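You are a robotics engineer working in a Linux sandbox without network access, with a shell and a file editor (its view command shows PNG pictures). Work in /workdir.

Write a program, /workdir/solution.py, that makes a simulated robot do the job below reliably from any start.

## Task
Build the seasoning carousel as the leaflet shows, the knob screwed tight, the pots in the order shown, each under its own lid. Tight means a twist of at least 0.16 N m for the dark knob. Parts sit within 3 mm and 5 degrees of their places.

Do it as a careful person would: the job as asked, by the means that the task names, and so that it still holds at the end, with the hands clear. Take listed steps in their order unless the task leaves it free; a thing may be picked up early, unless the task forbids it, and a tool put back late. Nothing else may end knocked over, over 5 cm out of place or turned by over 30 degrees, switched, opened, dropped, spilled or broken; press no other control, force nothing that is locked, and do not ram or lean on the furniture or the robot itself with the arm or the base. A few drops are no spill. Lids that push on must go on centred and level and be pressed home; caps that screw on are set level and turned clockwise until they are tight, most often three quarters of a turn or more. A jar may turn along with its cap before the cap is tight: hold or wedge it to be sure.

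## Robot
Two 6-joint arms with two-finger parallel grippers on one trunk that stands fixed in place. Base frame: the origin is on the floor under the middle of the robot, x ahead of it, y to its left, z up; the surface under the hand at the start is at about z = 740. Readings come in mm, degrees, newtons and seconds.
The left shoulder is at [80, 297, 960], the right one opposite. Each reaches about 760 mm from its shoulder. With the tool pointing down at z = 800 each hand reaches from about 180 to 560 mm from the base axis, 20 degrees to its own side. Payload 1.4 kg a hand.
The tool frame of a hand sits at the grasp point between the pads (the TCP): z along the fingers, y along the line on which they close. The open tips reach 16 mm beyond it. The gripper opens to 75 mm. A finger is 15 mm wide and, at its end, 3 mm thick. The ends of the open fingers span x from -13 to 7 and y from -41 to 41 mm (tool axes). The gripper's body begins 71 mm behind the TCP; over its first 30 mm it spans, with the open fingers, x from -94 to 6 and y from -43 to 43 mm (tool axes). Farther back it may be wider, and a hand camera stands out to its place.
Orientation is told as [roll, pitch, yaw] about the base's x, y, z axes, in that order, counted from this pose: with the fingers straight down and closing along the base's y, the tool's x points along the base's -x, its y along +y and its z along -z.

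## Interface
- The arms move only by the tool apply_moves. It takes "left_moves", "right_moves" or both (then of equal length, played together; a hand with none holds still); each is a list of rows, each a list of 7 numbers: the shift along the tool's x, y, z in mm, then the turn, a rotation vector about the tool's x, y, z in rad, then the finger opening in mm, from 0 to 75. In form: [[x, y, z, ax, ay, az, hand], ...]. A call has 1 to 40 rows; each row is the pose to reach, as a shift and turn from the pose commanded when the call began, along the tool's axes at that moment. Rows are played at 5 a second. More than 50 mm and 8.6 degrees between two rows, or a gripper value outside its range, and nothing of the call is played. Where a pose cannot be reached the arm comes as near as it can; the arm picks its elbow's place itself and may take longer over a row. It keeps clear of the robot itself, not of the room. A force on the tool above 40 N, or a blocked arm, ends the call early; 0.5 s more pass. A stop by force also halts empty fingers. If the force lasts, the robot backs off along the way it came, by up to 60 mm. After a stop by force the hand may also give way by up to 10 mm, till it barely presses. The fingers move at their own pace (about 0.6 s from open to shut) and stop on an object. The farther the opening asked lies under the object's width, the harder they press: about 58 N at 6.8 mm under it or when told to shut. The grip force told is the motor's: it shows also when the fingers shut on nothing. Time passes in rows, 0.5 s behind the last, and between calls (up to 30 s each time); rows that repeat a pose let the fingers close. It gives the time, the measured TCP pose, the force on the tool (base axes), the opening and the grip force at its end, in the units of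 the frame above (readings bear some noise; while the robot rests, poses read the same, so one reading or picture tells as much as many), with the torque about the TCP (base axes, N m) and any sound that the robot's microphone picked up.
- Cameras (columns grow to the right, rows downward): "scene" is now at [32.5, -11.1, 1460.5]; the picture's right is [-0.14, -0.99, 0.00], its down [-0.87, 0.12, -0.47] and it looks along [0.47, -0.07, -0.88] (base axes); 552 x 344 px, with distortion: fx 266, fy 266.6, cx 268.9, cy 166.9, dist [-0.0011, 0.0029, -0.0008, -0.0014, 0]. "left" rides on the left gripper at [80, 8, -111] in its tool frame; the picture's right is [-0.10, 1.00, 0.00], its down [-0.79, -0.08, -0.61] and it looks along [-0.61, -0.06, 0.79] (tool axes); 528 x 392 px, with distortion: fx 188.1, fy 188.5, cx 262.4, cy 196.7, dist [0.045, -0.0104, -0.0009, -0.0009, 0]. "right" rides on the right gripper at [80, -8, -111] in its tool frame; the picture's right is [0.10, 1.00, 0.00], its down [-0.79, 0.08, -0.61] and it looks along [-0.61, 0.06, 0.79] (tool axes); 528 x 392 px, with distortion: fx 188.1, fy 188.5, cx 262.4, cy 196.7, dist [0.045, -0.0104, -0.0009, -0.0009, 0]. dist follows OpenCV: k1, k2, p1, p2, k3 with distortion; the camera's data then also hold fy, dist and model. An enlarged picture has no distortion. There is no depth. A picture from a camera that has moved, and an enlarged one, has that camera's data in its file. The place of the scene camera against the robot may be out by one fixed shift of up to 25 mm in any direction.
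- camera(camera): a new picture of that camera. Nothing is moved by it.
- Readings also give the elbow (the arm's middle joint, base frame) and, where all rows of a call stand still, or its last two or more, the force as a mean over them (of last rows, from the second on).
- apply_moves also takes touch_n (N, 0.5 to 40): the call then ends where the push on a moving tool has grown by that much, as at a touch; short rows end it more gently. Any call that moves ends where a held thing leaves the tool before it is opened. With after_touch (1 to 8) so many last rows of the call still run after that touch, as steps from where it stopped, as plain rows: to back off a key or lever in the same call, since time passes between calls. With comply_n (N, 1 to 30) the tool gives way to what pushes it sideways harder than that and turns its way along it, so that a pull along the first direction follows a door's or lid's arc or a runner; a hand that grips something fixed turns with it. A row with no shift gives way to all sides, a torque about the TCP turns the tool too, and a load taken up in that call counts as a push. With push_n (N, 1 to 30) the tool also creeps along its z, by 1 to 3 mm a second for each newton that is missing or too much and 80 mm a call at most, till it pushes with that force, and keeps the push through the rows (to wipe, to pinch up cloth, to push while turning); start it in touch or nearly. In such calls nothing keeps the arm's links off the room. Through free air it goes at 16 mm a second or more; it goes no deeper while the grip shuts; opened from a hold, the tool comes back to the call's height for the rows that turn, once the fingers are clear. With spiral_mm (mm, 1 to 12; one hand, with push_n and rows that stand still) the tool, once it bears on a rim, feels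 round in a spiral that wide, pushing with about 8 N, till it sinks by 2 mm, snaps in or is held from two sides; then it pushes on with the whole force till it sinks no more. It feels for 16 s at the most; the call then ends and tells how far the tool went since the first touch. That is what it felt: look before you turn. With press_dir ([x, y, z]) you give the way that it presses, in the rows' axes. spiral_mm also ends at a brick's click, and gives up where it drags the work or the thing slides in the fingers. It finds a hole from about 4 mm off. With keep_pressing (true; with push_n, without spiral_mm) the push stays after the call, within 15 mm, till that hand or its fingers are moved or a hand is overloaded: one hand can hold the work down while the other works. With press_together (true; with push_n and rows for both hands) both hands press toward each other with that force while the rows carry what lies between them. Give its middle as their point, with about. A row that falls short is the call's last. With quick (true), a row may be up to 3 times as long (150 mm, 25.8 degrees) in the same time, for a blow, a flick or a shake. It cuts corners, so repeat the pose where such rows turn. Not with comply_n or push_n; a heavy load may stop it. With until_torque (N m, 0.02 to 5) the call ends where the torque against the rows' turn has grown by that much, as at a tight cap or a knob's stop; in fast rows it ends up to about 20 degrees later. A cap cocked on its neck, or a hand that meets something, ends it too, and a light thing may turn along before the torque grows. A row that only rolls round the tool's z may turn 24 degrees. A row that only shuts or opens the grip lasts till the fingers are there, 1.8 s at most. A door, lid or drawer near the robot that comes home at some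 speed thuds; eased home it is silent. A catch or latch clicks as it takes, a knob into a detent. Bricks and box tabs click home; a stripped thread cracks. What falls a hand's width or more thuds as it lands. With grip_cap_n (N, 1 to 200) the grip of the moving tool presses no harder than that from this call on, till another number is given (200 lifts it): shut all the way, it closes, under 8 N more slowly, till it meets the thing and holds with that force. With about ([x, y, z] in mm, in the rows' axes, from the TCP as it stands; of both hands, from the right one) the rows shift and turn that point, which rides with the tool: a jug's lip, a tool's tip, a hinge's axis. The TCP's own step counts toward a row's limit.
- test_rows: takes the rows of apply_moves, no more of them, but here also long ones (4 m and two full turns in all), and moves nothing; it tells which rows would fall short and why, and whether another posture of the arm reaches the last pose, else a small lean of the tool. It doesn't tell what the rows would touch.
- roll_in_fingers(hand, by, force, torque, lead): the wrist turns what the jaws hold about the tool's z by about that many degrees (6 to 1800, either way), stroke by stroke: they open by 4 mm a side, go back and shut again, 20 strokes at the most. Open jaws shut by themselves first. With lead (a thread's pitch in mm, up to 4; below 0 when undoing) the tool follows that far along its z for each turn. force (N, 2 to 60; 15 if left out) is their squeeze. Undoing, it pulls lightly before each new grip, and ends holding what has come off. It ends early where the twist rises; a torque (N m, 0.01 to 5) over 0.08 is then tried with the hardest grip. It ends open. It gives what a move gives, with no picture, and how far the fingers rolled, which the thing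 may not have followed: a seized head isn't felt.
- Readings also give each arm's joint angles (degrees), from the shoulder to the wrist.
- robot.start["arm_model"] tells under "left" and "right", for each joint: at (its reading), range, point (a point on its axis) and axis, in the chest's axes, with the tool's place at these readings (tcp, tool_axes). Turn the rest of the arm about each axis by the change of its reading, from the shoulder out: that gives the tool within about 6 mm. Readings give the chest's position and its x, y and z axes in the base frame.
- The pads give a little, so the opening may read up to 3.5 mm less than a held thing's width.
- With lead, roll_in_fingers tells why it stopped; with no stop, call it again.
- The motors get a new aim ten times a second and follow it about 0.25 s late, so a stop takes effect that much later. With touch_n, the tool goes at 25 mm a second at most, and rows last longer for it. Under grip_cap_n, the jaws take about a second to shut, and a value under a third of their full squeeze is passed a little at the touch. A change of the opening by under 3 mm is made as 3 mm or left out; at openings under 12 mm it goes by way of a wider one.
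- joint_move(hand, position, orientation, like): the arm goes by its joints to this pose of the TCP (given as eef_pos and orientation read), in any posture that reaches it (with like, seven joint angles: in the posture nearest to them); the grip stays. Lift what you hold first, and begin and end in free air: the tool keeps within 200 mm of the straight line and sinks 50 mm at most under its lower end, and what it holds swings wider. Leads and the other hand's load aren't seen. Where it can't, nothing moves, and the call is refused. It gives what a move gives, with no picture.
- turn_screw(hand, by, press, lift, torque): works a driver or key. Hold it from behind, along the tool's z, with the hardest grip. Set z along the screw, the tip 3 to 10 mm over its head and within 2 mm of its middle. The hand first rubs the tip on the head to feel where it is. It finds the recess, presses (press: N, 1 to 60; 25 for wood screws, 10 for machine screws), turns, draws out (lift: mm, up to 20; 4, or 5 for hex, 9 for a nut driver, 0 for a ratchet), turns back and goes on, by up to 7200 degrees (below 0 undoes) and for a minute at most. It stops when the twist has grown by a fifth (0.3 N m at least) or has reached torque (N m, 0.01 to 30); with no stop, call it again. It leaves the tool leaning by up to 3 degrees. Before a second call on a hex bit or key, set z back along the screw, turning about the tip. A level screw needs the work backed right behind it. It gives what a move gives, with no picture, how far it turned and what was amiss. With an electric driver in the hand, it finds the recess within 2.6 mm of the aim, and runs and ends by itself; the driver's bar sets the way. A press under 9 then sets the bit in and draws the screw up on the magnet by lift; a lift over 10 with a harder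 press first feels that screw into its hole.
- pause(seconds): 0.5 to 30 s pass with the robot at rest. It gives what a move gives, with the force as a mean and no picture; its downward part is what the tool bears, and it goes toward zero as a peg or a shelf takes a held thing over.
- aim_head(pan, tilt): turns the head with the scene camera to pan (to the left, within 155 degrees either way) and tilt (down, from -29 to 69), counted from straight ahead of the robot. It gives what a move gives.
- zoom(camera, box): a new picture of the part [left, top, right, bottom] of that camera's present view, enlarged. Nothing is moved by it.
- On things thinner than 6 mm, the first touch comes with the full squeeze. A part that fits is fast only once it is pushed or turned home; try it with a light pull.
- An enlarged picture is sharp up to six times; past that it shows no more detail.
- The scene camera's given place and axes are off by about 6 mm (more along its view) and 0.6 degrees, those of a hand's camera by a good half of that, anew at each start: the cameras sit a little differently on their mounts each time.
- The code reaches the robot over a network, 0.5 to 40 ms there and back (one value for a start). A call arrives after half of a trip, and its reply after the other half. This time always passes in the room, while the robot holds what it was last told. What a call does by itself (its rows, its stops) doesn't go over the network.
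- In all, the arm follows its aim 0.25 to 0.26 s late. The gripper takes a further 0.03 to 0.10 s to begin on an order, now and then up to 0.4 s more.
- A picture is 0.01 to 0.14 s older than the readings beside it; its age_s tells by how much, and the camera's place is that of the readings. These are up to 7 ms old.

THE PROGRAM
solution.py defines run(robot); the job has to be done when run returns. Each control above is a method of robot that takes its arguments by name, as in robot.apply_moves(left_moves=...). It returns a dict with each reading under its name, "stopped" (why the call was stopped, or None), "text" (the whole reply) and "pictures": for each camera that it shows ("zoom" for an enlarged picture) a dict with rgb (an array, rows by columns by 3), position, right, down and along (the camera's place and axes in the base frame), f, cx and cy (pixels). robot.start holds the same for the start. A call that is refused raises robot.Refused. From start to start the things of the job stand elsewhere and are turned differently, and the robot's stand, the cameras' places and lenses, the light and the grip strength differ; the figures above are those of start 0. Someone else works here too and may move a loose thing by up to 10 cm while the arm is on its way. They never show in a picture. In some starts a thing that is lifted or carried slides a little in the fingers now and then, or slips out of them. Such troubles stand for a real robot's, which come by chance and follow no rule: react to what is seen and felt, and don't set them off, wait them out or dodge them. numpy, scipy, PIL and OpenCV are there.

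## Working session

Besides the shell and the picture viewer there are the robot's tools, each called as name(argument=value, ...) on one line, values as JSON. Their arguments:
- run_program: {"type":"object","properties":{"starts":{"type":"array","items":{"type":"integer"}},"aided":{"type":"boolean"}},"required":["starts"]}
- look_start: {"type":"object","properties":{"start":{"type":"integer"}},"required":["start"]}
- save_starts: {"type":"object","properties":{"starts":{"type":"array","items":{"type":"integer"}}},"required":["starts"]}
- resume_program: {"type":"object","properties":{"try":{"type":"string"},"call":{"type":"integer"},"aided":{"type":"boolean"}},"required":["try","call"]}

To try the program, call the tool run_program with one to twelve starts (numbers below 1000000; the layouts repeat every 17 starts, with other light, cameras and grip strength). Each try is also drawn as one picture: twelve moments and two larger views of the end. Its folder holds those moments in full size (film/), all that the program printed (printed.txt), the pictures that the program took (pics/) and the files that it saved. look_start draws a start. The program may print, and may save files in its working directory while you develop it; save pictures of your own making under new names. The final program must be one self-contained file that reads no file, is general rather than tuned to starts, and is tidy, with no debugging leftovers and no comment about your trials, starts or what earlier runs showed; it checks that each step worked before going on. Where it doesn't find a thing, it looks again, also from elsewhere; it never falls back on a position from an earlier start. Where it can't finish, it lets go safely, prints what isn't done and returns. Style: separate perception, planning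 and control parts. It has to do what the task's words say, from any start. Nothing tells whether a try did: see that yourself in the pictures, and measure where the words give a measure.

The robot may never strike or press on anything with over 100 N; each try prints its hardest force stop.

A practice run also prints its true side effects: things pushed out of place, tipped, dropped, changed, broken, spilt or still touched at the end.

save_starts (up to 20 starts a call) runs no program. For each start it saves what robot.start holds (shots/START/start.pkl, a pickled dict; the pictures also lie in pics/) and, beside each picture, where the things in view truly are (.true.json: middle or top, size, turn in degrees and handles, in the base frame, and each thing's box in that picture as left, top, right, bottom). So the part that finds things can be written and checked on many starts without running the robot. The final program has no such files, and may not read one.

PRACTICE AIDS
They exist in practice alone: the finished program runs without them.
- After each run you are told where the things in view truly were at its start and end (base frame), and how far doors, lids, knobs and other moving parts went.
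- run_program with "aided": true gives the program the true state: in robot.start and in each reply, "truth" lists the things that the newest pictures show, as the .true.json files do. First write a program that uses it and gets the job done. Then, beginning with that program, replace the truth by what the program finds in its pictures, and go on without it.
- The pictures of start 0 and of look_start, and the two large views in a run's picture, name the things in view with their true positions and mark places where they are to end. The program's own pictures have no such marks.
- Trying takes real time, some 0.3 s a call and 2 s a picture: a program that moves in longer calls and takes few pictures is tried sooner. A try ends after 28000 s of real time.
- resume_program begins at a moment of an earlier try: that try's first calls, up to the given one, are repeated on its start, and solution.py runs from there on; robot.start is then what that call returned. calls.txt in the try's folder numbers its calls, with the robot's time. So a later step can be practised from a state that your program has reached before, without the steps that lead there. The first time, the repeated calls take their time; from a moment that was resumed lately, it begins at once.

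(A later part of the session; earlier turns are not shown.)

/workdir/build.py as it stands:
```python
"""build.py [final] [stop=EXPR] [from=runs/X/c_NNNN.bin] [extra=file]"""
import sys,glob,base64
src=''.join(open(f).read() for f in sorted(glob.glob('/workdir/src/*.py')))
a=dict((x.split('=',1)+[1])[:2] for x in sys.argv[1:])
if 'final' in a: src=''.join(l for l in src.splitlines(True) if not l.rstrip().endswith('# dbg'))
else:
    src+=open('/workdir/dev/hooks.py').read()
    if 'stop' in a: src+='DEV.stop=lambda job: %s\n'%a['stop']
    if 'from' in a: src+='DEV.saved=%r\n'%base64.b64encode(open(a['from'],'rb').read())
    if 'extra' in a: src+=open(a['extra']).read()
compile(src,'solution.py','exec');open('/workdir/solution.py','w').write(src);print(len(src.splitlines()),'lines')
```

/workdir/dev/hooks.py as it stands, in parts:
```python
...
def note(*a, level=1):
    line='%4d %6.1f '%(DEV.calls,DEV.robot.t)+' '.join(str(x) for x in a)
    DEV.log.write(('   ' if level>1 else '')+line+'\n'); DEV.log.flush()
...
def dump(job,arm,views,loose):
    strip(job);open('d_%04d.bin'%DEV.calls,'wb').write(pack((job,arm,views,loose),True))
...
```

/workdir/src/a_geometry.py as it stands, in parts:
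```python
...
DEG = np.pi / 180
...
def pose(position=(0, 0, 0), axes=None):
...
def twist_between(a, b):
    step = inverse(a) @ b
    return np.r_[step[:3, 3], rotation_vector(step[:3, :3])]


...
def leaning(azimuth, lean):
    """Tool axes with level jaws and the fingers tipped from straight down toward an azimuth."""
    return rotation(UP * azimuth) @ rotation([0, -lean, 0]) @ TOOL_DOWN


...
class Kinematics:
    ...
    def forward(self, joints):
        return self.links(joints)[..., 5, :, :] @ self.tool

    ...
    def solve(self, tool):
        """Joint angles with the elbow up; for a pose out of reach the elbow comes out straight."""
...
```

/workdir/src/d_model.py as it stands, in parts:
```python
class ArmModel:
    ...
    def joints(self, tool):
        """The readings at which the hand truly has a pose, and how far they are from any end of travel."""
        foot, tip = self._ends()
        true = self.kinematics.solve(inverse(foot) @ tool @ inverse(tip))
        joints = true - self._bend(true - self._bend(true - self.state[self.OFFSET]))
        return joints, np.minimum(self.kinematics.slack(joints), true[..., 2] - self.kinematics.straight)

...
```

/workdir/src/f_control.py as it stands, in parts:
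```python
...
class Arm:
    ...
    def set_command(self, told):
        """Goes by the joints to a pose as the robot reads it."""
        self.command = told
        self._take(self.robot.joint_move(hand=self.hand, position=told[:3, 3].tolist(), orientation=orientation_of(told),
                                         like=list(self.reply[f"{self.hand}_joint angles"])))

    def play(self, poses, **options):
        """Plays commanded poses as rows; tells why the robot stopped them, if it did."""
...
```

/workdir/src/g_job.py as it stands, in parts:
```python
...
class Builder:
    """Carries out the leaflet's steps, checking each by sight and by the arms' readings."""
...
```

run_program(starts=[17,18])

```text
start 17: the program ran to its end; ended at 166 s after 125 calls; force stops 0; side effects: none; picture: runs/013_start17/film.png
truly, at the start (base frame, mm): brass bush middle [649.0, 313.0, 766.0], turned 97.0 degrees; ball cage middle [687.0, 116.0, 752.0], turned -175.0 degrees; steel ball middle [270.0, 158.0, 750.0], turned -161.0 degrees; steel ball middle [683.0, 376.0, 750.0], turned -155.0 degrees; steel ball middle [584.0, 346.0, 750.0], turned 148.0 degrees; steel ball middle [468.0, 199.0, 750.0], turned 146.0 degrees; steel ball middle [268.0, 98.0, 750.0], turned 15.0 degrees; steel ball middle [355.0, 279.0, 750.0], turned -37.0 degrees; steel ball middle [706.0, 235.0, 750.0], turned -61.0 degrees; steel ball middle [369.0, 353.0, 750.0], turned 160.0 degrees; gold platter middle [690.0, -117.0, 756.0], turned -91.0 degrees; red pot middle [680.0, -305.0, 761.0], turned 14.0 degrees; red lid middle [328.0, 87.0, 754.0], turned -171.0 degrees; green pot middle [346.0, -323.0, 761.0], turned 180.0 degrees; green lid middle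 [296.0, -18.0, 754.0], turned -50.0 degrees; blue pot middle [414.0, -396.0, 761.0], turned 59.0 degrees
truly, at the end (base frame, mm): brass bush middle [505.0, 50.0, 778.0], turned 68.0 degrees; ball cage middle [505.0, 49.0, 768.0], turned 168.0 degrees; steel ball middle [249.0, 169.0, 750.0], turned -87.0 degrees; steel ball middle [683.0, 376.0, 750.0], turned -155.0 degrees; steel ball middle [584.0, 346.0, 750.0], turned 148.0 degrees; steel ball middle [517.0, 106.0, 762.0], turned 129.0 degrees; steel ball middle [268.0, 98.0, 750.0], turned 15.0 degrees; steel ball middle [355.0, 279.0, 750.0], turned -37.0 degrees; steel ball middle [706.0, 235.0, 750.0], turned -61.0 degrees; gold platter middle [690.0, -117.0, 756.0], turned -91.0 degrees; red pot middle [680.0, -305.0, 761.0], turned 14.0 degrees; red lid middle [328.0, 87.0, 754.0], turned -171.0 degrees; green pot middle [346.0, -323.0, 761.0], turned 180.0 degrees; green lid middle [296.0, -18.0, 754.0], turned -50.0 degrees; blue pot middle [414.0, -396.0, 761.0], turned 59.0 degrees; blue lid middle [378.0, -41.0, 754.0], turned -8.0 degrees
0, in run
    Builder(robot).build()
    ~~~~~~~~~~~~~~~~~~~~^^
  File "solution.py", line 1644, in build
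    self.install(parts, seats)
    ~~~~~~~~~~~~^^^^^^^^^^^^^^
  File "solution.py", line 1604, in install
    self.pick(move)
    ~~~~~~~~~^^^^^^
  File "solution.py", line 1499, in pick
    raise Trouble(f"the fingers missed the {part.name}")
<run_path>.Trouble: the fingers missed the ball 1

calls 125 pics 42 cpu 35

start 18: the program ran to its end; ended at 53 s after 31 calls; force stops 0; side effects: none; picture: runs/013_start18/film.png
truly, at the start (base frame, mm): brass bush middle [489.0, 136.0, 766.0], turned 113.0 degrees; ball cage middle [674.0, 194.0, 752.0], turned -92.0 degrees; steel ball middle [373.0, 156.0, 750.0], turned -81.0 degrees; steel ball middle [343.0, 293.0, 750.0], turned -86.0 degrees; steel ball middle [424.0, 152.0, 750.0], turned -87.0 degrees; steel ball middle [341.0, 96.0, 750.0], turned -18.0 degrees; steel ball middle [750.0, 347.0, 750.0], turned 50.0 degrees; steel ball middle [419.0, 112.0, 750.0], turned 52.0 degrees; steel ball middle [374.0, 35.0, 750.0], turned 83.0 degrees; steel ball middle [488.0, 469.0, 750.0], turned 171.0 degrees; gold platter middle [685.0, -150.0, 756.0], turned -90.0 degrees; red pot middle [311.0, -58.0, 761.0], turned -131.0 degrees; red lid middle [697.0, 29.0, 754.0], turned -44.0 degrees; green pot middle [421.0, -132.0, 761.0], turned -13.0 degrees; green lid middle [518.0, -315.0, 754.0], turned 170.0 degrees; blue pot middle [450.0, -266.0, 761.0], turned -4.0 degrees
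truly, at the end (base frame, mm): brass bush middle [569.0, 139.0, 766.0], turned 120.0 degrees; ball cage middle [674.0, 194.0, 752.0], turned -92.0 degrees; steel ball middle [373.0, 156.0, 750.0], turned -81.0 degrees; steel ball middle [343.0, 293.0, 750.0], turned -86.0 degrees; steel ball middle [424.0, 152.0, 750.0], turned -87.0 degrees; steel ball middle [341.0, 96.0, 750.0], turned -18.0 degrees; steel ball middle [750.0, 347.0, 750.0], turned 50.0 degrees; steel ball middle [419.0, 112.0, 750.0], turned 52.0 degrees; steel ball middle [374.0, 35.0, 750.0], turned 83.0 degrees; gold platter middle [685.0, -150.0, 756.0], turned -90.0 degrees; red pot middle [311.0, -58.0, 761.0], turned -131.0 degrees; red lid middle [697.0, 29.0, 754.0], turned -44.0 degrees; green pot middle [421.0, -132.0, 761.0], turned -13.0 degrees; green lid middle [518.0, -315.0, 754.0], turned 170.0 degrees; blue pot middle [450.0, -266.0, 761.0], turned -4.0 degrees; blue lid middle [497.0, -173.0, 754.0], turned -151.0 degrees
650, in run
    Builder(robot).build()
    ~~~~~~~~~~~~~~~~~~~~^^
  File "solution.py", line 1644, in build
    self.install(parts, seats)
    ~~~~~~~~~~~~^^^^^^^^^^^^^^
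  File "solution.py", line 1604, in install
    self.pick(move)
    ~~~~~~~~~^^^^^^
  File "solution.py", line 1488, in pick
    raise Trouble(f"the {part.name} isn't where it was")
<run_path>.Trouble: the bush isn't where it was

calls 31 pics 20 cpu 23
```

```bash
cd /workdir; cut -c1-230 runs/013_start17/log.txt | grep -v checkpoint | head -130
```

```text
  14    4.2 survey, missing []
     15   27.8 follow right 17 miss [-0.23 -0.45  0.33 -0.18  0.69 -0.63] sides [ 1.  1. -1.  1. -1.  1.] lead [ 0.12  0.4  -0.12  0.28  0.29 -0.2 ] F [-5.3, -3.1, -1.6]
  17   27.8 look 0.82 631 |  0.00 [ 3.54 -8.73 -1.55  0.53  1.01 -1.34]
     18   31.8 follow right 9 miss [ 0.28  0.06 -0.32 -0.12 -0.8   0.31] sides [-1.  1. -1. -1. -1. -1.] lead [-0.2   0.49 -0.46 -0.66 -0.63 -0.44] F [-3.3, 1.8, 0.2]
  19   31.8 look 0.85 647 |  0.00 [-2.86  0.52  0.88 -0.87 -0.07 -0.09]
     20   35.2 follow right 13 miss [ 0.09  1.28 -1.64  1.29  0.33  0.43] sides [ 1.  1. -1.  1.  1.  1.] lead [ 0.31  1.77 -2.07  1.54  0.71  0.38] F [-4.0, -4.0, -0.8]
  21   35.2 look 0.85 715 |  0.00 [-0.53 -1.66  0.18 -0.29  0.19 -0.25]
     22   40.2 follow right 21 miss [-0.09 -0.38  0.59 -0.52 -0.18 -0.14] sides [-1.  1. -1.  1. -1. -1.] lead [-0.27  0.66 -0.39  0.29 -0.48 -0.45] F [0.0, 3.8, -3.2]
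     23   44.2 follow left 17 miss [-0.1  -0.55  0.41 -0.26  0.46  0.39] sides [ 1.  1. -1.  1. -1. -1.] lead [ 0.25  0.3  -0.04  0.19  0.06 -0.03] F [-6.4, 3.3, -1.6]
  25   44.2 look 0.83 717 |  0.00 [-1.54 -6.91 -0.93 -0.51 -0.1  -4.12]
     26   48.0 follow left 9 miss [ 0.02  0.1  -0.54  0.02 -0.71 -0.37] sides [-1.  1. -1. -1. -1. -1.] lead [-0.39  0.43 -0.61 -0.56 -0.67 -0.42] F [-4.3, -2.3, -0.5]
  27   48.0 look 0.81 593 |  0.00 [-1.14 -2.02  0.82  0.49  0.25  0.05]
     28   51.4 follow left 13 miss [-0.01  0.57 -0.26  0.3   0.43  0.04] sides [ 1.  1. -1.  1.  1.  1.] lead [ 0.25  0.99 -0.83  0.53  0.73  0.46] F [-7.6, 5.9, -2.4]
  29   51.4 look 0.86 625 |  0.00 [ 1.59 -0.69  0.11 -0.05  0.39  0.16]
  29   51.4 MOVE bush left cost 0.1 0/27 -30/27 [647.71 305.71 740.  ] -> [504.2   41.86 752.  ]
     30   54.7 follow left 11 miss [ 0.15  0.33 -0.74  0.69 -0.08 -0.12] sides [-1.  1. -1.  1. -1. -1.] lead [-0.24  1.28 -1.55  1.21 -0.48 -0.5 ] F [-12.4, -0.8, -0.8]
  31   54.7 look 0.86 310 |  0.00 [-0.19 -1.64 -0.62 -0.02 -0.04  0.11] | bush 0.86 [ 0.29  0.18 -0.   -0.    0.    0.  ]
     32   56.3 follow left 5 miss [0.03 0.24 0.18 0.48 0.02 0.01] sides [-0.95  1.   -0.62 -1.   -1.   -1.  ] lead [-0.2   1.49 -0.95  0.37 -0.46 -0.48] F [-0.2, -0.7, 1.4]
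     33   57.6 follow left 4 miss [ 0.06 -0.83 -0.45 -0.38  0.34  0.24] sides [-0.83  1.    1.   -0.91 -1.   -1.  ] lead [-0.14  0.66 -0.28  0.   -0.13 -0.24] F [-8.2, -1.2, 0.3]
     34   59.0 follow left 4 miss [-0.02 -0.95  0.77 -0.62 -0.14  0.16] sides [-0.6  -1.    0.94 -1.   -0.64 -1.  ] lead [-0.16 -1.6   0.48 -0.47 -0.28 -0.23] F [3.4, 0.2, -1.6]
     35   60.3 follow left 4 miss [ 0.04 -0.5   0.41 -0.5   0.04  0.07] sides [-0.69 -1.    1.   -1.   -0.9   1.  ] lead [-0.13 -1.15  0.46 -0.35 -0.23  0.57] F [9.4, 1.0, -0.3]
  36   60.3 look 0.86 329 |  0.00 [ 1.07 -0.96  0.8  -0.06  0.04  0.1 ] | bush 0.89 [-0.   -0.05  0.   -0.    0.   -0.  ]
     37   61.8 follow left 4 miss [-0.    0.57 -0.08 -0.35 -0.02  0.23] sides [-0.54 -1.    1.   -1.   -0.86 -1.  ] lead [-0.13 -0.79  0.14 -0.42 -0.28 -0.1 ] F [8.0, 0.1, 1.1]
     38   63.1 follow left 4 miss [ 0.02  0.    0.14 -0.5   0.06 -0.06] sides [-0.54 -0.85  1.   -1.   -0.9   1.  ] lead [-0.11 -0.78  0.32 -0.71 -0.21  0.53] F [3.7, -0.1, -0.5]
     39   64.4 follow left 4 miss [ 0.01  0.03  0.65 -0.83  0.01 -0.28] sides [-0.48 -0.85  1.   -1.   -0.78  0.93] lead [-0.1  -0.75  0.88 -1.22 -0.2   0.25] F [3.5, -0.2, 0.8]
     40   65.6 follow left 3 miss [-0.07  0.03  0.69 -0.62 -0.1  -0.07] sides [-0.44 -0.82  1.   -1.   -0.76  0.48] lead [-0.16 -0.72  1.14 -1.24 -0.31  0.17] F [4.3, 0.1, 0.8]
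     41   66.7 follow left 3 miss [ 0.04  0.05 -0.01  0.26  0.03 -0.02] sides [-0.68 -0.78  1.   -1.   -0.95 -1.  ] lead [-0.13 -0.67  0.44 -0.54 -0.28 -0.3 ] F [7.0, 0.8, -0.5]
  41   66.7 grasp off [1.03 0.43 0.95]
  42   67.8 width 19.1 46.3
     43   71.1 follow left 14 miss [-0.   -0.56  0.05 -0.11 -0.21 -0.18] sides [ 1. -1. -1.  1.  1.  1.] lead [ 0.29 -1.5  -1.02  0.48  0.56  0.25] F [-0.9, 0.5, -4.3]
  44   71.1 look 0.88 665 |  0.00 [ 0.04 -0.11  0.97 -0.05 -0.01  0.01] | bush 0.90 [ 0.02 -0.23 -0.91  0.04  0.97  0.02] | base 0.96 [ 0.1   0.03 -0.01  0.01  0.04  0.  ]
  44   71.1 align 24 [-0.53  1.75 -5.58] tilt 1.6
     45   72.6 follow left 4 miss [-0.09 -0.06 -0.32 -0.15 -0.02  0.04] sides [ 1.   -1.    1.   -1.    0.77  1.  ] lead [ 0.24 -1.51  0.15 -0.94  0.43  0.3 ] F [6.1, -3.1, -0.4]
     46   74.0 follow left 4 miss [-0.02 -0.16  0.07 -0.35 -0.06  0.09] sides [ 0.8  -1.    0.93 -1.    0.73 -1.  ] lead [ 0.21 -1.65  0.22 -1.26  0.37 -0.31] F [5.6, -2.9, -0.6]
     47   75.1 follow left 3 miss [-0.01 -0.14  0.04 -0.31  0.04  0.08] sides [ 0.7  -1.    1.   -1.    0.6  -0.96] lead [ 0.2  -1.63  0.26 -1.22  0.41 -0.23] F [2.8, -1.4, -2.0]
  48   75.1 look 0.88 670 |  0.00 [ 0.   -0.26  0.34 -0.12  0.02  0.05] | bush 0.89 [ 0.28 -0.14 -0.33  0.15  0.    0.02] | base 0.95 [ 0.05  0.08 -0.07  0.01  0.05 -0.  ]
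  48   75.1 align 5 [-0.83  0.78 -1.62] tilt 0.4
     49   76.4 follow left 3 miss [-0.1  -0.03 -0.16 -0.08 -0.01 -0.11] sides [ 0.73 -1.    1.   -1.    0.46  1.  ] lead [ 0.13 -1.51  0.11 -0.99  0.29  0.19] F [4.9, -2.1, -1.2]
     50   77.7 follow left 4 miss [ 0.01  0.03 -0.17  0.23 -0.07 -0.19] sides [ 0.38 -1.    0.94 -1.    0.44 -1.  ] lead [ 0.13 -1.45 -0.06 -0.68  0.21 -0.52] F [5.1, -2.8, -0.8]
  51   77.7 look 0.88 673 |  0.00 [-0.18  0.1   0.36 -0.02 -0.01 -0.04] | bush 0.91 [ 0.41  0.09 -0.28 -0.01 -0.04  0.04] | base 0.95 [-0.03 -0.01 -0.05  0.02  0.04 -0.  ]
  51   77.7 align 5 [ 0.59  0.29 -0.7 ] tilt 0.5
     52   79.2 follow left 4 miss [-0.12 -0.05  0.02  0.07 -0.    0.25] sides [ 0.48  1.    1.   -1.    0.18 -1.  ] lead [ 0.02  0.7   0.09 -0.71  0.16 -0.27] F [0.5, -0.4, 1.9]
  52   79.2 lower to 66.0: 65.9 [ 0.38 -0.52] [0.5, -0.4, 1.9]
     53   80.7 follow left 5 miss [ 0.13 -0.25  0.52 -0.67 -0.04  0.05] sides [-1.    1.    1.   -1.    0.17  1.  ] lead [-0.13  0.5   0.6  -1.44  0.1   0.27] F [-0.2, 0.0, 1.4]
  53   80.7 lower to 48.0: 47.9 [0.59 1.8 ] [-0.2, 0.0, 1.4]
     54   82.2 follow left 5 miss [-0.13 -0.35  0.77 -0.94  0.04  0.  ] sides [ 1.    1.    1.   -1.    0.06  1.  ] lead [ 0.16  0.39  0.85 -1.71  0.16  0.22] F [1.3, 0.6, 1.0]
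  54   82.2 lower to 30.0: 30.0 [-0.7  -0.52] [1.3, 0.6, 1.0]
     55   83.7 follow left 5 miss [ 0.1  -0.21  0.43 -0.55 -0.06 -0.06] sides [-1.  1.  1. -1.  1.  1.] lead [-0.15  0.53  0.51 -1.33  0.5   0.15] F [0.4, -0.3, 1.4]
  55   83.7 lower to 12.0: 11.8 [0.63 1.53] [0.4, -0.3, 1.4]
     56   85.1 follow left 4 miss [-0.14  0.31  0.54 -1.09 -0.07  0.08] sides [ 1.    1.    1.   -1.    0.87 -1.  ] lead [ 0.16  1.05  0.62 -1.86  0.48 -0.36] F [0.7, 0.7, 3.6]
  56   85.1 lower to -2.5: 1.5 [-0.31 -0.2 ] [0.7, 0.7, 3.6]
     59   88.4 follow left 5 miss [-0.06  0.43  0.25  0.42 -0.21 -0.  ] sides [ 0.22 -1.   -1.    1.    0.48 -0.52] lead [ 0.03 -1.06 -0.87  0.94  0.11 -0.27] F [1.4, 0.7, -1.4]
  60   88.4 look 0.88 700 |  0.00 [-0.23 -0.07  0.47 -0.03 -0.03  0.02] | bush 0.86 [-0.05  0.16  0.56 -0.23 -0.07  0.  ] | base 0.93 [ 0.1   0.02 -0.04  0.02  0.05  0.  ]
  60   88.4 MOVE cage left cost 0.7 -10/42 -30/42 [685.85 108.31 740.  ] -> [504.47  41.96 756.82]
     61   91.0 follow left 8 miss [ 0.08  0.04 -0.15 -0.01  0.13 -0.01] sides [-1.  1. -1.  1.  1.  1.] lead [-0.17  1.12 -1.06  0.89  0.53  0.22] F [-10.9, 2.9, 0.3]
  62   91.0 look 0.84 462 |  0.00 [-0.48 -3.25 -0.92  0.19 -0.03  0.23] | cage 0.93 [ 0.07 -0.51 -0.   -0.    0.   -0.15]
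     63   92.6 follow left 5 miss [-0.02  0.46  0.19  0.17 -0.03  0.07] sides [-0.78  1.   -0.44 -1.    1.    1.  ] lead [-0.13  1.57 -0.52 -0.32  0.48  0.29] F [-1.0, 0.2, 1.7]
     64   94.0 follow left 4 miss [ 0.01 -0.64 -0.37  0.16 -0.11  0.14] sides [-0.84  1.    1.   -1.    0.97  1.  ] lead [-0.12  0.94 -0.03 -0.17  0.38  0.39] F [1.0, 0.0, 1.1]
     65   95.3 follow left 4 miss [ 0.06  0.3  -0.62  0.43  0.24  0.06] sides [-0.79 -1.    0.87 -1.   -1.   -1.  ] lead [-0.06 -0.79 -0.65  0.19 -0.35 -0.31] F [4.4, -2.5, -2.3]
  66   95.3 look 0.81 445 |  0.00 [ 1.05 -0.89  0.84  0.01  0.12  0.12] | cage 0.89 [ 0.38  0.2   0.   -0.   -0.   -0.11]
     67   96.8 follow left 4 miss [-0.06 -0.39  0.75 -0.7   0.06 -0.06] sides [-0.41  1.   -0.29 -1.   -1.   -1.  ] lead [-0.08  0.81  0.01 -0.76 -0.32 -0.38] F [-6.7, 1.5, 1.3]
     68   98.1 follow left 4 miss [-0.02 -0.36  0.34  0.13 -0.02 -0.01] sides [-0.64  0.77  1.   -1.   -0.9  -1.  ] lead [-0.11  0.46  0.2  -0.15 -0.34 -0.36] F [1.0, -0.2, 1.2]
  68   98.1 grasp off [ 0.68 -0.21 -1.21]
  69   99.7 width 30.4 57.7
     70  102.7 follow left 12 miss [-0.15 -0.21  0.16 -1.02 -0.1  -0.06] sides [ 1.  1.  1. -1. -1. -1.] lead [ 0.19  0.7   0.17 -1.25 -0.46 -0.41] F [0.4, 0.0, 2.0]
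  72  102.7 look 0.88 926 |  0.00 [-1.07  0.66 -1.07 -0.18 -0.29 -0.01] | cage 0.89 [-0.18  0.56  0.52 -0.16 -0.11  0.09] | base 0.93 [-0.08 -0.16 -0.1  -0.01  0.    0.  ]
  72  102.7 align 24 [-2.18  3.21 -2.57] tilt 0.9
     73  104.5 follow left 5 miss [-0.26 -0.19 -0.15 -0.64 -0.23  0.02] sides [ 1.  1.  1. -1. -1. -1.] lead [ 0.01  0.52  0.02 -1.43 -0.69 -0.39] F [0.3, 0.2, 1.9]
     74  105.8 follow left 4 miss [ 0.04 -0.09 -0.06 -0.19  0.18 -0.04] sides [ 0.58  0.9   0.82 -1.    1.    1.  ] lead [ 0.05  0.43 -0.04 -1.31  0.53  0.24] F [-0.5, 0.6, 1.7]
     75  107.1 follow left 4 miss [ 0.   -0.28  0.03 -0.05 -0.17 -0.  ] sides [ 0.77 -1.    0.65 -1.    1.    0.99] lead [ 0.05 -1.44 -0.01 -1.36  0.34  0.23] F [4.3, -1.4, -3.3]
  77  107.1 look 0.89 882 |  0.00 [ 0.64 -0.85  0.35  0.06 -0.02  0.1 ] | cage 0.87 [-0.44 -0.75 -0.7   0.01 -0.02 -0.09] | base 0.94 [ 0.01  0.03 -0.07 -0.01 -0.01  0.  ]
  77  107.1 align 5 [-0.71  0.8  -3.29] tilt 0.2
     78  108.6 follow left 3 miss [-0.13 -0.21  0.02  0.02 -0.08  0.07] sides [ 1.   -1.    0.75 -1.    0.91  1.  ] lead [ 0.01 -1.38  0.01 -1.26  0.3   0.32] F [5.3, -2.6, -3.5]
     79  109.7 follow left 3 miss [ 0.02 -0.05 -0.02  0.02  0.01  0.01] sides [ 0.6 -1.   0.8 -1.   1.   1. ] lead [ 0.03 -1.4  -0.01 -1.23  0.44  0.32] F [4.4, -2.6, -2.7]
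  81  109.7 look 0.88 871 |  0.00 [ 0.07  0.15  0.2  -0.01 -0.03  0.  ] | cage 0.87 [ 0.14  0.12 -0.19 -0.   -0.02 -0.03] | base 0.93 [ 0.03  0.02 -0.04 -0.    0.01 -0.  ]
  81  109.7 align 5 [ 0.31  1.03 -1.1 ] tilt 0.2
     82  111.3 follow left 4 miss [-0.06 -0.13  0.13 -0.13  0.01  0.1 ] sides [ 1.   -1.    0.56 -1.    0.96  1.  ] lead [ 0.03 -1.49  0.05 -1.32  0.43  0.38] F [2.0, -1.0, -4.0]
  84  111.3 look 0.89 882 |  0.00 [ 0.04  0.13 -0.27 -0.   -0.01  0.02] | cage 0.88 [-0.13  0.2   0.18  0.01 -0.04 -0.01] | base 0.94 [ 0.02 -0.02 -0.05 -0.01  0.   -0.  ]
  84  111.3 align 5 [ 0.05  0.41 -1.02] tilt 0.3
     85  112.9 follow left 4 miss [-0.06  0.01  0.29 -0.49 -0.12 -0.17] sides [ 0.86  1.    1.   -1.    0.9   1.  ] lead [-0.    0.59  0.37 -1.69  0.26  0.23] F [0.6, 0.6, 1.7]
  85  112.9 lower to 41.0: 41.6 [-0.14  0.18] [0.6, 0.6, 1.7]
     86  114.4 follow left 5 miss [-0.04 -0.11  0.46 -0.78  0.15 -0.08] sides [ 0.52  1.    1.   -1.   -1.   -1.  ] lead [ 0.01  0.48  0.54 -1.98 -0.43 -0.45] F [0.4, -0.4, 1.3]
  86  114.4 lower to 23.0: 22.9 [-0.69 -0.2 ] [0.4, -0.4, 1.3]
     87  116.0 follow left 5 miss [-0.05 -0.05  0.19 -0.38 -0.07 -0.04] sides [ 0.58  1.    1.   -1.    1.   -1.  ] lead [-0.02  0.54  0.27 -1.58  0.36 -0.42] F [1.0, -1.4, 0.9]
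  87  116.0 lower to 5.0: 4.8 [-0.39  0.37] [1.0, -1.4, 0.9]
     88  117.3 follow left 4 miss [-0.06  0.16  0.4  -0.72  0.1   0.01] sides [ 0.44  1.    1.   -1.   -1.   -1.  ] lead [-0.04  0.75  0.48 -1.91 -0.49 -0.36] F [-3.0, 0.9, 3.9]
  88  117.3 lower to -2.5: -0.6 [ 0.04 -0.57] [-3.0, 0.9, 3.9]
     91  120.6 follow left 5 miss [-0.01  0.18  0.15  0.24  0.03  0.18] sides [ 0.39 -1.   -1.    1.   -0.37 -0.73] lead [-0.02 -1.18 -0.48  0.57 -0.22 -0.09] F [-0.6, 0.6, -2.6]
  92  120.6 look 0.84 552 |  0.00 [ 0.09  0.17  0.02 -0.08 -0.11  0.01] | cage 0.94 [ 0.74  0.21  0.2  -0.04 -0.01  0.04] | base 0.82 [ 0.19  0.02  0.02  0.01  0.02 -0.  ]
  92  120.6 MOVE ball 7 left cost 0.0 -10/15 -20/15 [467.06 190.05 740.  ] -> [517.89  98.33 751.59]
     93  125.4 follow left 9 miss [-0.04  0.33 -0.55  0.31 -0.28 -0.29] sides [-1.  1. -1.  1.  1.  1.] lead [-0.33  1.04 -1.05  0.87  0.15  0.17] F [-5.8, -0.2, -0.1]
  94  125.4 look 0.83 534 |  0.00 [-0.04 -1.54  0.6   0.22 -0.09  0.19] | ball 7 0.57 [ 0.18  0.61 -0.   -0.    0.   -0.  ]
     95  127.1 follow left 5 miss [ 0.16 -0.11  0.44  0.22  0.37  0.07] sides [-0.72  1.   -0.67 -1.    1.    0.7 ] lead [-0.11  0.9  -0.4  -0.75  0.55  0.2 ] F [-3.2, 0.6, 1.9]
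     96  128.4 follow left 4 miss [-0.01 -0.04  0.04 -0.   -0.02  0.27] sides [-0.38  0.95 -0.25  1.    1.    1.  ] lead [-0.12  0.86 -0.36  0.85  0.53  0.48] F [-1.0, 1.0, 1.7]
  97  128.4 look 0.84 529 |  0.00 [-0.32 -0.39  0.39  0.03 -0.01  0.02] | ball 7 0.79 [ 0.18  0.08  0.   -0.    0.   -0.  ]
     98  130.1 follow left 5 miss [ 0.   -0.28  0.55 -0.23 -0.03  0.07] sides [-0.34  1.    1.   -1.    1.    1.  ] lead [-0.1   0.67  0.76 -1.    0.42  0.28] F [-0.2, -0.4, 2.3]
     99  131.5 follow left 4 miss [-0.05 -0.01 -0.26  0.19 -0.11  0.09] sides [-0.34  1.    1.   -1.    1.    1.  ] lead [-0.15  0.8   0.42 -0.7   0.31  0.34] F [0.2, -0.1, 1.9]
  99  131.5 grasp off [-0.91  0.57 -0.95]
 100  133.1 width 18.2 58.1
    101  135.2 follow left 8 miss [-0.05 -0.25  0.55 -0.81  0.23 -0.17] sides [ 1.  1. -1.  1. -1. -1.] lead [ 0.15  0.56 -0.22  0.05 -0.55 -0.47] F [-6.8, 3.6, 0.0]
 102  135.2 look 0.83 421 |  0.00 [-0.62  1.    0.11 -0.08 -0.02 -0.18] | ball 7 0.25 [ 0.42  0.98 -0.37  0.03 -0.02  0.19] | cage 0.90 [ 0.38  0.07  0.05 -0.04  0.    0.08] | base 0.79 [ 0.01 -0.04  0.01 -0.03  0.02 -0.  ]
 102  135.2 align 24 [-1.13  1.42 -0.34] tilt 0.5
    103  137.0 follow left 5 miss [-0.04  0.26  0.14  0.54 -0.11  0.08] sides [ 1.  1. -1. -1. -1. -1.] lead [ 0.18  0.84 -0.14 -0.67 -0.68 -0.38] F [-3.3, 1.5, 1.3]
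    104  138.3 follow left 4 miss [ 0.05 -0.08  0.1  -0.45  0.45  0.27] sides [ 1.    1.   -0.79  1.   -1.   -1.  ] lead [ 0.23  0.65 -0.05 -0.07 -0.23 -0.14] F [-3.7, 0.6, 0.1]
    105  139.7 follow left 4 miss [-0.03 -0.08 -0.16  0.06 -0.06 -0.14] sides [ 1.    0.96 -1.    0.57 -0.43 -1.  ] lead [ 0.19  0.57 -0.43  0.   -0.29 -0.45] F [-4.6, 2.8, -0.1]
    106  141.0 follow left 4 miss [-0.07  0.35 -0.96  0.41 -0.02 -0.06] sides [ 1.    1.    1.   -1.   -0.58 -1.  ] lead [ 0.13  1.04 -0.06 -0.39 -0.32 -0.51] F [-2.4, 1.2, 1.6]
 106  141.0 lower to 11.5: 10.3 [-3.8   0.54] [-2.4, 1.2, 1.6]
    109  144.3 follow left 5 miss [ 0.05 -0.03 -0.27  0.22  0.03  0.15] sides [ 0.59 -1.   -1.    1.   -0.61 -0.57] lead [ 0.12 -1.29 -0.54  0.36 -0.27 -0.07] F [-0.7, 0.4, -2.8]
 110  144.3 look 0.83 429 |  0.00 [ 0.27  0.49  0.95 -0.03  0.05 -0.07] | ball 7 0.58 [-2.09 -0.42 -0.45 -0.06 -0.17  1.25] | cage 0.84 [-0.39 -0.51  0.03 -0.03 -0.03  1.25] | base 0.89 [-0.13 -0.15 -0.01 -0.01 -0.01 -0.  ]
 110  144.3 MOVE ball 1 left cost 0.0 -30/15 -30/15 [268.54 149.72 740.  ] -> [455.94   9.75 751.7 ]
    111  149.9 follow left 9 miss [ 0.16  0.53 -0.02 -0.13 -0.1  -0.1 ] sides [ 1. -1.  1. -1.  1.  1.] lead [ 0.31 -0.76  0.67 -0.77  0.26  0.31] F [4.0, -0.7, -0.5]
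 112  149.9 look 0.79 275 |  0.00 [ 0.32 -0.19  0.4   0.09  0.09 -0.1 ] | ball 1 0.86 [-0.37  0.81  0.   -0.   -0.   -0.  ]
    113  151.8 follow left 5 miss [-0.15 -0.48 -0.29 -0.01  0.13 -0.06] sides [ 1.    1.    1.   -1.    0.98  1.  ] lead [ 0.29  0.5   0.38 -0.76  0.39  0.25] F [0.6, 1.1, 2.2]
    114  153.2 follow left 4 miss [-0.16  0.53 -0.22  0.07 -0.01 -0.05] sides [ 0.98 -1.    0.78 -1.    1.    0.9 ] lead [ 0.13 -0.32  0.16 -0.69  0.26  0.19] F [3.3, -1.1, -0.8]
 115  153.2 look 0.80 247 |  0.00 [-0.1   0.11  0.08  0.03 -0.02 -0.06] | ball 1 0.86 [ 0.03 -0.2  -0.    0.    0.   -0.  ]
    116  154.8 follow left 5 miss [-0.3   1.74 -0.05 -0.93  0.03 -0.33] sides [ 0.99  1.    0.54 -1.    0.92  1.  ] lead [-0.07  2.32  0.1  -1.65  0.26 -0.06] F [-0.4, -0.2, 2.2]
    117  156.1 follow left 4 miss [ 0.03  1.17  0.01 -0.85  0.12 -0.02] sides [ 0.15  1.    0.46 -1.    1.   -1.  ] lead [-0.04  2.09  0.11 -1.81  0.38 -0.41] F [0.9, 0.1, 1.6]
    118  157.4 follow left 4 miss [-0.05  1.15 -0.05 -0.67 -0.06 -0.13] sides [ 0.3   1.    0.47 -1.    1.   -1.  ] lead [-0.08  2.31  0.06 -1.63  0.32 -0.53] F [0.6, 0.2, 2.4]
    119  158.7 follow left 4 miss [-0.09  1.25 -0.05 -0.3  -0.15  0.07] sides [ 0.09  1.    0.39 -1.    0.99 -1.  ] lead [-0.18  2.41  0.   -1.49  0.17 -0.34] F [0.7, -0.6, 2.5]
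    120  159.7 follow left 4 miss [ 0.19  3.54 -0.12 -1.74  0.12  0.09] sides [-0.35  1.    0.29 -1.    0.63 -0.88] lead [ 0.01  4.7  -0.12 -3.02  0.3  -0.25] F [0.6, -0.3, 1.0]
    121  161.0 follow left 4 miss [ 0.03  3.66  0.03 -1.43 -0.06  0.18] sides [-0.08  1.    0.09 -1.    0.93  1.  ] lead [ 0.05  4.83 -0.09 -2.9   0.23  0.31] F [-1.3, 1.3, 2.6]
    122  162.5 follow left 5 miss [-0.03  4.27 -0.04 -1.63 -0.03  0.14] sides [ 0.14  1.    0.14 -1.    0.77  1.  ] lead [ 0.01  5.71 -0.13 -3.29  0.2   0.35] F [-0.6, -0.5, 1.7]
    123  164.0 follow left 5 miss [-0.01  4.17 -0.21 -1.31 -0.    0.07] sides [-0.08  1.    0.07 -1.    0.7   1.  ] lead [ 0.    5.84 -0.34 -3.14  0.2   0.33] F [0.5, -0.2, 1.8]
 123  164.0 grasp off [ 5.91 -4.13 16.28]
 124  165.2 width 11.2 0.0
 125  166.3 TROUBLE the fingers missed the ball 1
 125  166.3 Traceback (most recent call last):
  File "solution.py", line 1711, in run
    else: _run(DEV.robot)
          ~~~~^^^^^^^^^^^
```

```bash
cd /workdir; sed -n 112,126p runs/013_start17/calls.txt | cut -c1-300; cat > dev/ov.py <<'E'
import sys,glob,cv2,numpy as np
run=sys.argv[1];ims=[]
for a in sys.argv[2:]:
    f=f'runs/{run}/o_{int(a.rstrip("s")):04d}{"s" if a.endswith("s") else ""}.jpg';i=cv2.imread(f)
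    if i is None: print('no',f);continue
    ims.append(cv2.resize(i,None,fx=min(1,792/i.shape[1]) if len(sys.argv)>3 else 1,fy=min(1,792/i.shape[1]) if len(sys.argv)>3 else 1,interpolation=cv2.INTER_AREA))
h=max(i.shape[0] for i in ims);w=max(i.shape[1] for i in ims);cols=min(len(ims),2)
ims=[np.pad(i,((0,h-i.shape[0]),(0,w-i.shape[1]),(0,0))) for i in ims]
while len(ims)%cols: ims.append(np.zeros_like(ims[0]))
cv2.imwrite('pics/a.png',np.vstack([np.hstack(ims[i:i+cols]) for i in range(0,len(ims),cols)]))
E
python dev/ov.py 013_start17 51 84 84s 102
```

```text
112 150.0 s camera
113 151.8 s apply_moves
114 153.2 s apply_moves
115 153.2 s camera
116 154.8 s apply_moves
117 156.1 s apply_moves
118 157.4 s apply_moves
119 158.7 s apply_moves
120 159.7 s apply_moves
121 161.0 s apply_moves
122 162.5 s apply_moves
123 164.0 s apply_moves
124 165.2 s apply_moves
125 166.3 s apply_moves
```

View /workdir/pics/a.png

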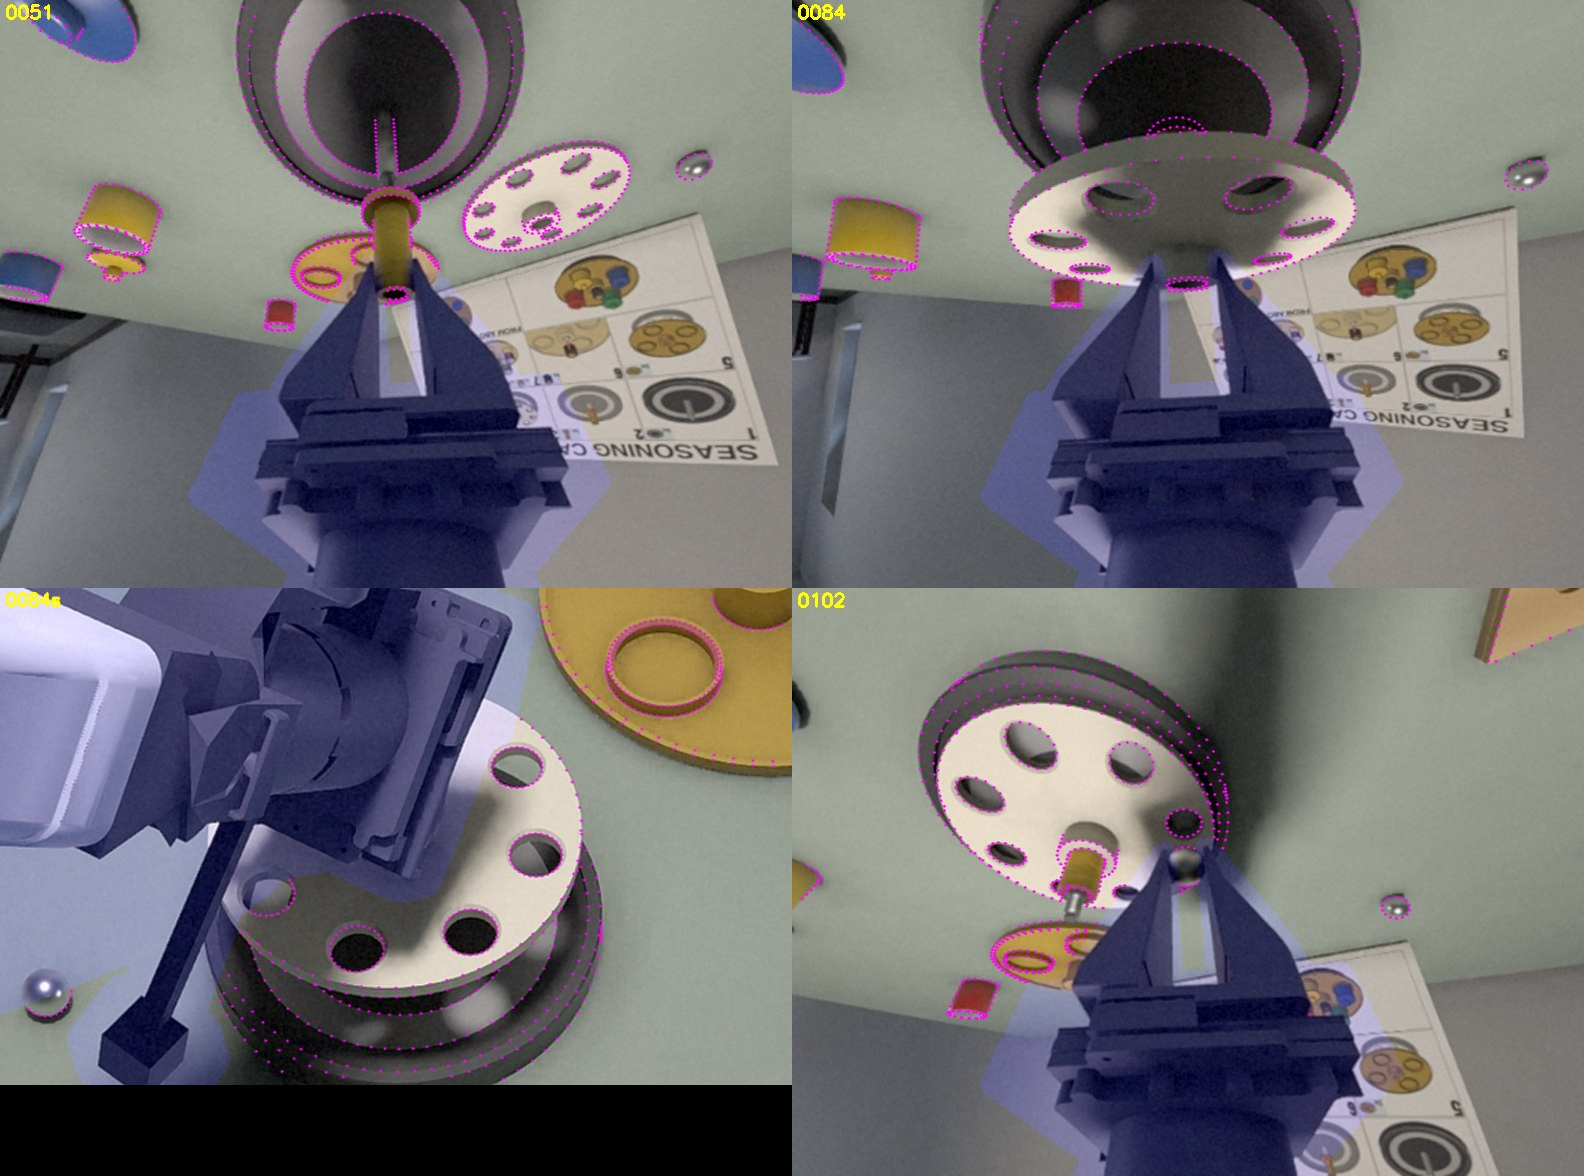

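View /workdir/runs/013_start17/film.png

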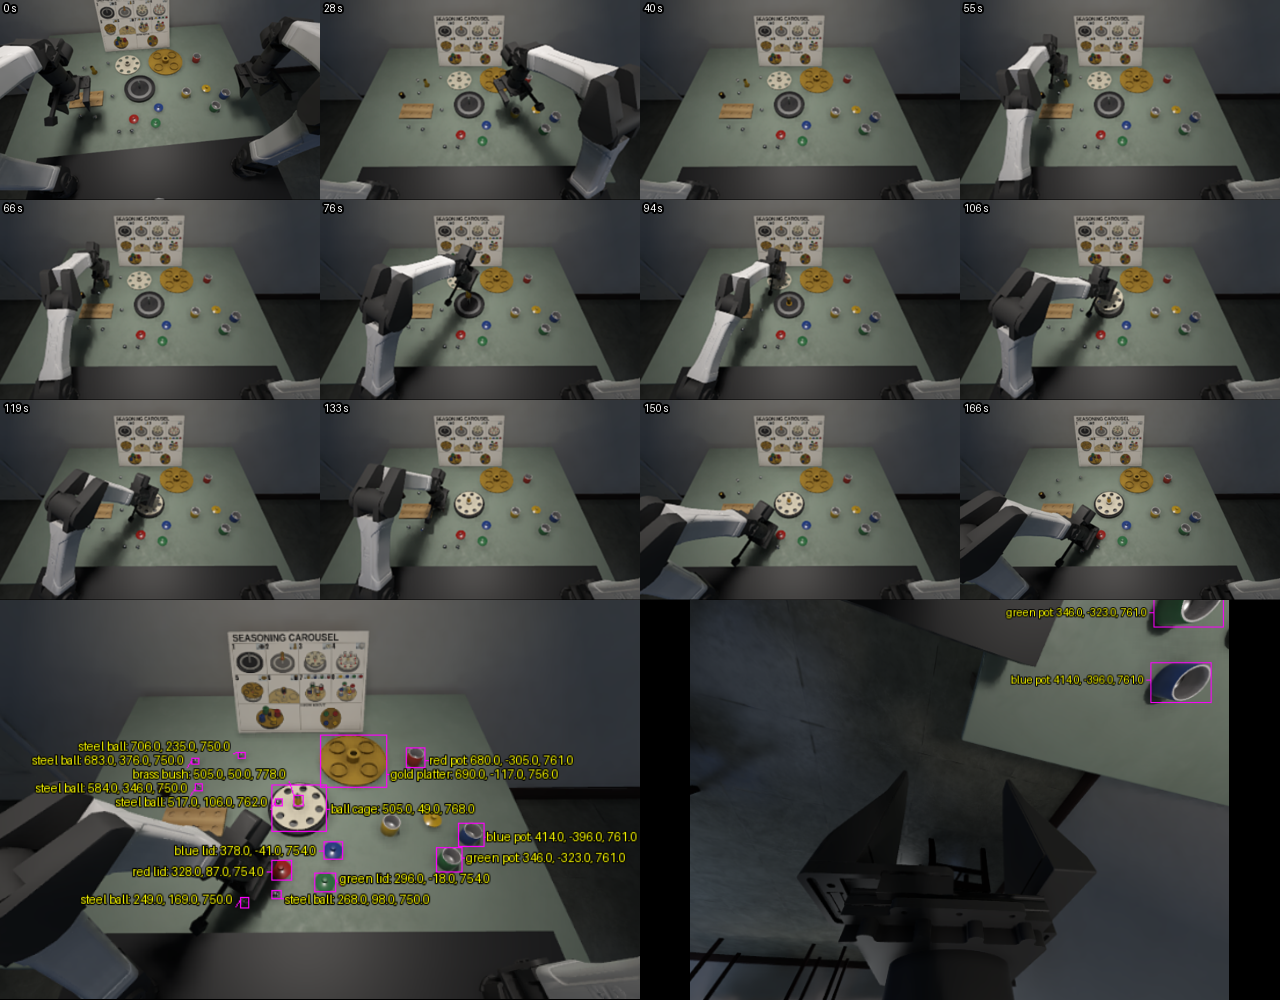

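```bash
cd /workdir; cat > dev/x1.py <<'E'
def _run(robot):
    job=Builder(robot);a=job.arms[0];K=a.kinematics;log=[]
    for b in job.arms: b.set_command(b.park_pose)
    a.set_command(pose((300,150,950),leaning(-30*DEG,15*DEG)))
    def test(T):
        r=robot.test_rows(left_moves=[[*twist_between(a.command,t).tolist(),38] for t in T]);return r
    r=test([pose((270,150,z),leaning(-30*DEG,15*DEG)) for z in range(900,740,-10)])
    note(r.keys());note(r['text'])
    for x,y,az,lean in ((200,0,-60,0),(230,0,-60,0),(260,0,-60,0),(290,0,-30,0),(290,0,0,20),(320,0,0,20),(350,0,0,35),(380,0,0,35),(215,150,30,0),(215,150,-90,0),(215,100,-120,0),(230,480,45,0),(260,420,30,0),(260,300,0,-10),(290,300,0,0),(290,300,80,0)):
        r=test([pose((x,y,z),leaning(az*DEG,lean*DEG)) for z in [950]+list(range(900,735,-5))])
        note(x,y,az,lean,r['text'][:330])
    rng=np.random.default_rng(1)
    for P,az,lean in (((505,50,900),-30,27),((680,200,880),-10,42),((330,150,900),-30,10)):
        a.set_command(pose(P,leaning(az*DEG,lean*DEG)));c0=K.solve(a.command);c=c0.copy();s=np.ones(6)
        for k in range(45):
            flip=rng.random(6)<.25;s=np.where(flip|((c-c0)*s>3*DEG),-s,s)
            mag=rng.choice([0,.15,.3,.6,1.2,2.5],6)*DEG*np.array([.6,.8,1,1,1,1])
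            n=int(rng.choice([1,3,5]));hold=int(rng.choice([0,1,4]))
            rows=[c+s*mag*(i+1)/n for i in range(n)];c=rows[-1]
            a.play(K.forward(np.array(rows+[c]*hold)))
            log.append((P,n,hold,c.copy(),a.joints.copy(),a.reply['left_force'],a.reply['left_torque'],a.reply['time_s']))
    pickle.dump(log,open('x.pkl','wb'))
E
python build.py extra=dev/x1.py
```

```text
1737 lines
```

run_program(starts=[17])

```text
start 17: the program ran to its end; ended at 204 s after 158 calls; force stops 0; side effects: none; picture: runs/014_start17/film.png
truly, at the start (base frame, mm): brass bush middle [649.0, 313.0, 766.0], turned 97.0 degrees; ball cage middle [687.0, 116.0, 752.0], turned -175.0 degrees; steel ball middle [270.0, 158.0, 750.0], turned -161.0 degrees; steel ball middle [683.0, 376.0, 750.0], turned -155.0 degrees; steel ball middle [584.0, 346.0, 750.0], turned 148.0 degrees; steel ball middle [468.0, 199.0, 750.0], turned 146.0 degrees; steel ball middle [268.0, 98.0, 750.0], turned 15.0 degrees; steel ball middle [355.0, 279.0, 750.0], turned -37.0 degrees; steel ball middle [706.0, 235.0, 750.0], turned -61.0 degrees; steel ball middle [369.0, 353.0, 750.0], turned 160.0 degrees; gold platter middle [690.0, -117.0, 756.0], turned -91.0 degrees; red pot middle [680.0, -305.0, 761.0], turned 14.0 degrees; red lid middle [328.0, 87.0, 754.0], turned -171.0 degrees; green pot middle [346.0, -323.0, 761.0], turned 180.0 degrees; green lid middle [296.0, -18.0, 754.0], turned -50.0 degrees; blue pot middle [414.0, -396.0, 761.0], turned 59.0 degrees
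truly, at the end (base frame, mm): brass bush middle [649.0, 313.0, 766.0], turned 97.0 degrees; ball cage middle [687.0, 116.0, 752.0], turned -175.0 degrees; steel ball middle [270.0, 158.0, 750.0], turned -161.0 degrees; steel ball middle [683.0, 376.0, 750.0], turned -155.0 degrees; steel ball middle [584.0, 346.0, 750.0], turned 148.0 degrees; steel ball middle [468.0, 199.0, 750.0], turned 146.0 degrees; steel ball middle [268.0, 98.0, 750.0], turned 15.0 degrees; steel ball middle [355.0, 279.0, 750.0], turned -37.0 degrees; steel ball middle [706.0, 235.0, 750.0], turned -61.0 degrees; steel ball middle [369.0, 353.0, 750.0], turned 160.0 degrees; gold platter middle [690.0, -117.0, 756.0], turned -91.0 degrees; red pot middle [680.0, -305.0, 761.0], turned 14.0 degrees; red lid middle [328.0, 87.0, 754.0], turned -171.0 degrees; green pot middle [346.0, -323.0, 761.0], turned 180.0 degrees; green lid middle [296.0, -18.0, 754.0], turned -50.0 degrees; blue pot middle [414.0, -396.0, 761.0], turned 59.0 degrees
calls 158 pics 0 cpu 1
```

```bash
cd /workdir; cat runs/014_start17/log.txt | cut -c1-900
```

```text
   4    5.1 dict_keys(['stopped', 'text', 'left hand would fall short', 'pictures'])
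   4    5.1 left hand would fall short: row 15, 16 (row 15: the arm would meet the robot's body; short by 12.0 mm and 0.0 degrees; no clear posture reaches the last pose from here; it does with the tool turned by [-13.0, 7.0, -4.0] degrees about the base axes)
   5    5.1 200 0 -60 0 left hand would fall short: row 8, 9, 10, 11, 12, 13, 14, 15, 16, 17, 18, 19, 20, 21, 22, 23, 24, 25, 26, 27, 28, 29, 30, 31, 32, 33, 34 (row 8: the arm would meet the robot's body; short by 6.0 mm and 0.0 degrees; no clear posture reaches the last pose from here; it does with the tool turned by [-15.0, 26.0, 0.0] degrees about 
   6    5.1 230 0 -60 0 every row is in reach
   7    5.1 260 0 -60 0 every row is in reach
   8    5.1 290 0 -30 0 every row is in reach
   9    5.1 290 0 0 20 left hand would fall short: row 26, 27, 28, 29, 30, 31, 32, 33, 34 (row 26: the arm would meet the robot's body; short by 5.0 mm and 0.0 degrees; no clear posture reaches the last pose from here; it does with the tool turned by [-10.0, 11.0, -4.0] degrees about the base axes)
  10    5.1 320 0 0 20 every row is in reach
  11    5.1 350 0 0 35 every row is in reach
  12    5.1 380 0 0 35 every row is in reach
  13    5.1 215 150 30 0 left hand would fall short: row 32, 33, 34 (row 32: the arm would meet the robot's body; short by 3.0 mm and 0.0 degrees; no clear posture reaches the last pose from here; it does with the tool turned by [-7.0, 13.0, 0.0] degrees about the base axes)
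  14    5.1 215 150 -90 0 left hand would fall short: row 17, 18, 19, 20, 21, 22, 23, 24, 25, 26, 27, 28, 29, 30, 31, 32, 33, 34 (row 17: the arm would meet the robot's body; short by 7.0 mm and 0.0 degrees; no clear posture reaches the last pose from here; it does with the tool turned by [0.0, 15.0, 0.0] degrees about the base axes)
  15    5.1 215 100 -120 0 left hand would fall short: row 13, 14, 15, 16, 17, 18, 19, 20, 21, 22, 23, 24, 25, 26, 27, 28, 29, 30, 31, 32, 33, 34 (row 13: the arm would meet the robot's body; short by 4.0 mm and 0.0 degrees; no clear posture reaches the last pose from here)
  16    5.1 230 480 45 0 left hand would fall short: row 32, 33, 34 (row 32: the arm would meet the robot's body; short by 3.0 mm and 0.0 degrees; no clear posture reaches the last pose from here; it does with the tool turned by [-15.0, 0.0, 0.0] degrees about the base axes)
  17    5.1 260 420 30 0 every row is in reach
  18    5.1 260 300 0 -10 every row is in reach
  19    5.1 290 300 0 0 every row is in reach
  20    5.1 290 300 80 0 every row is in reach
```

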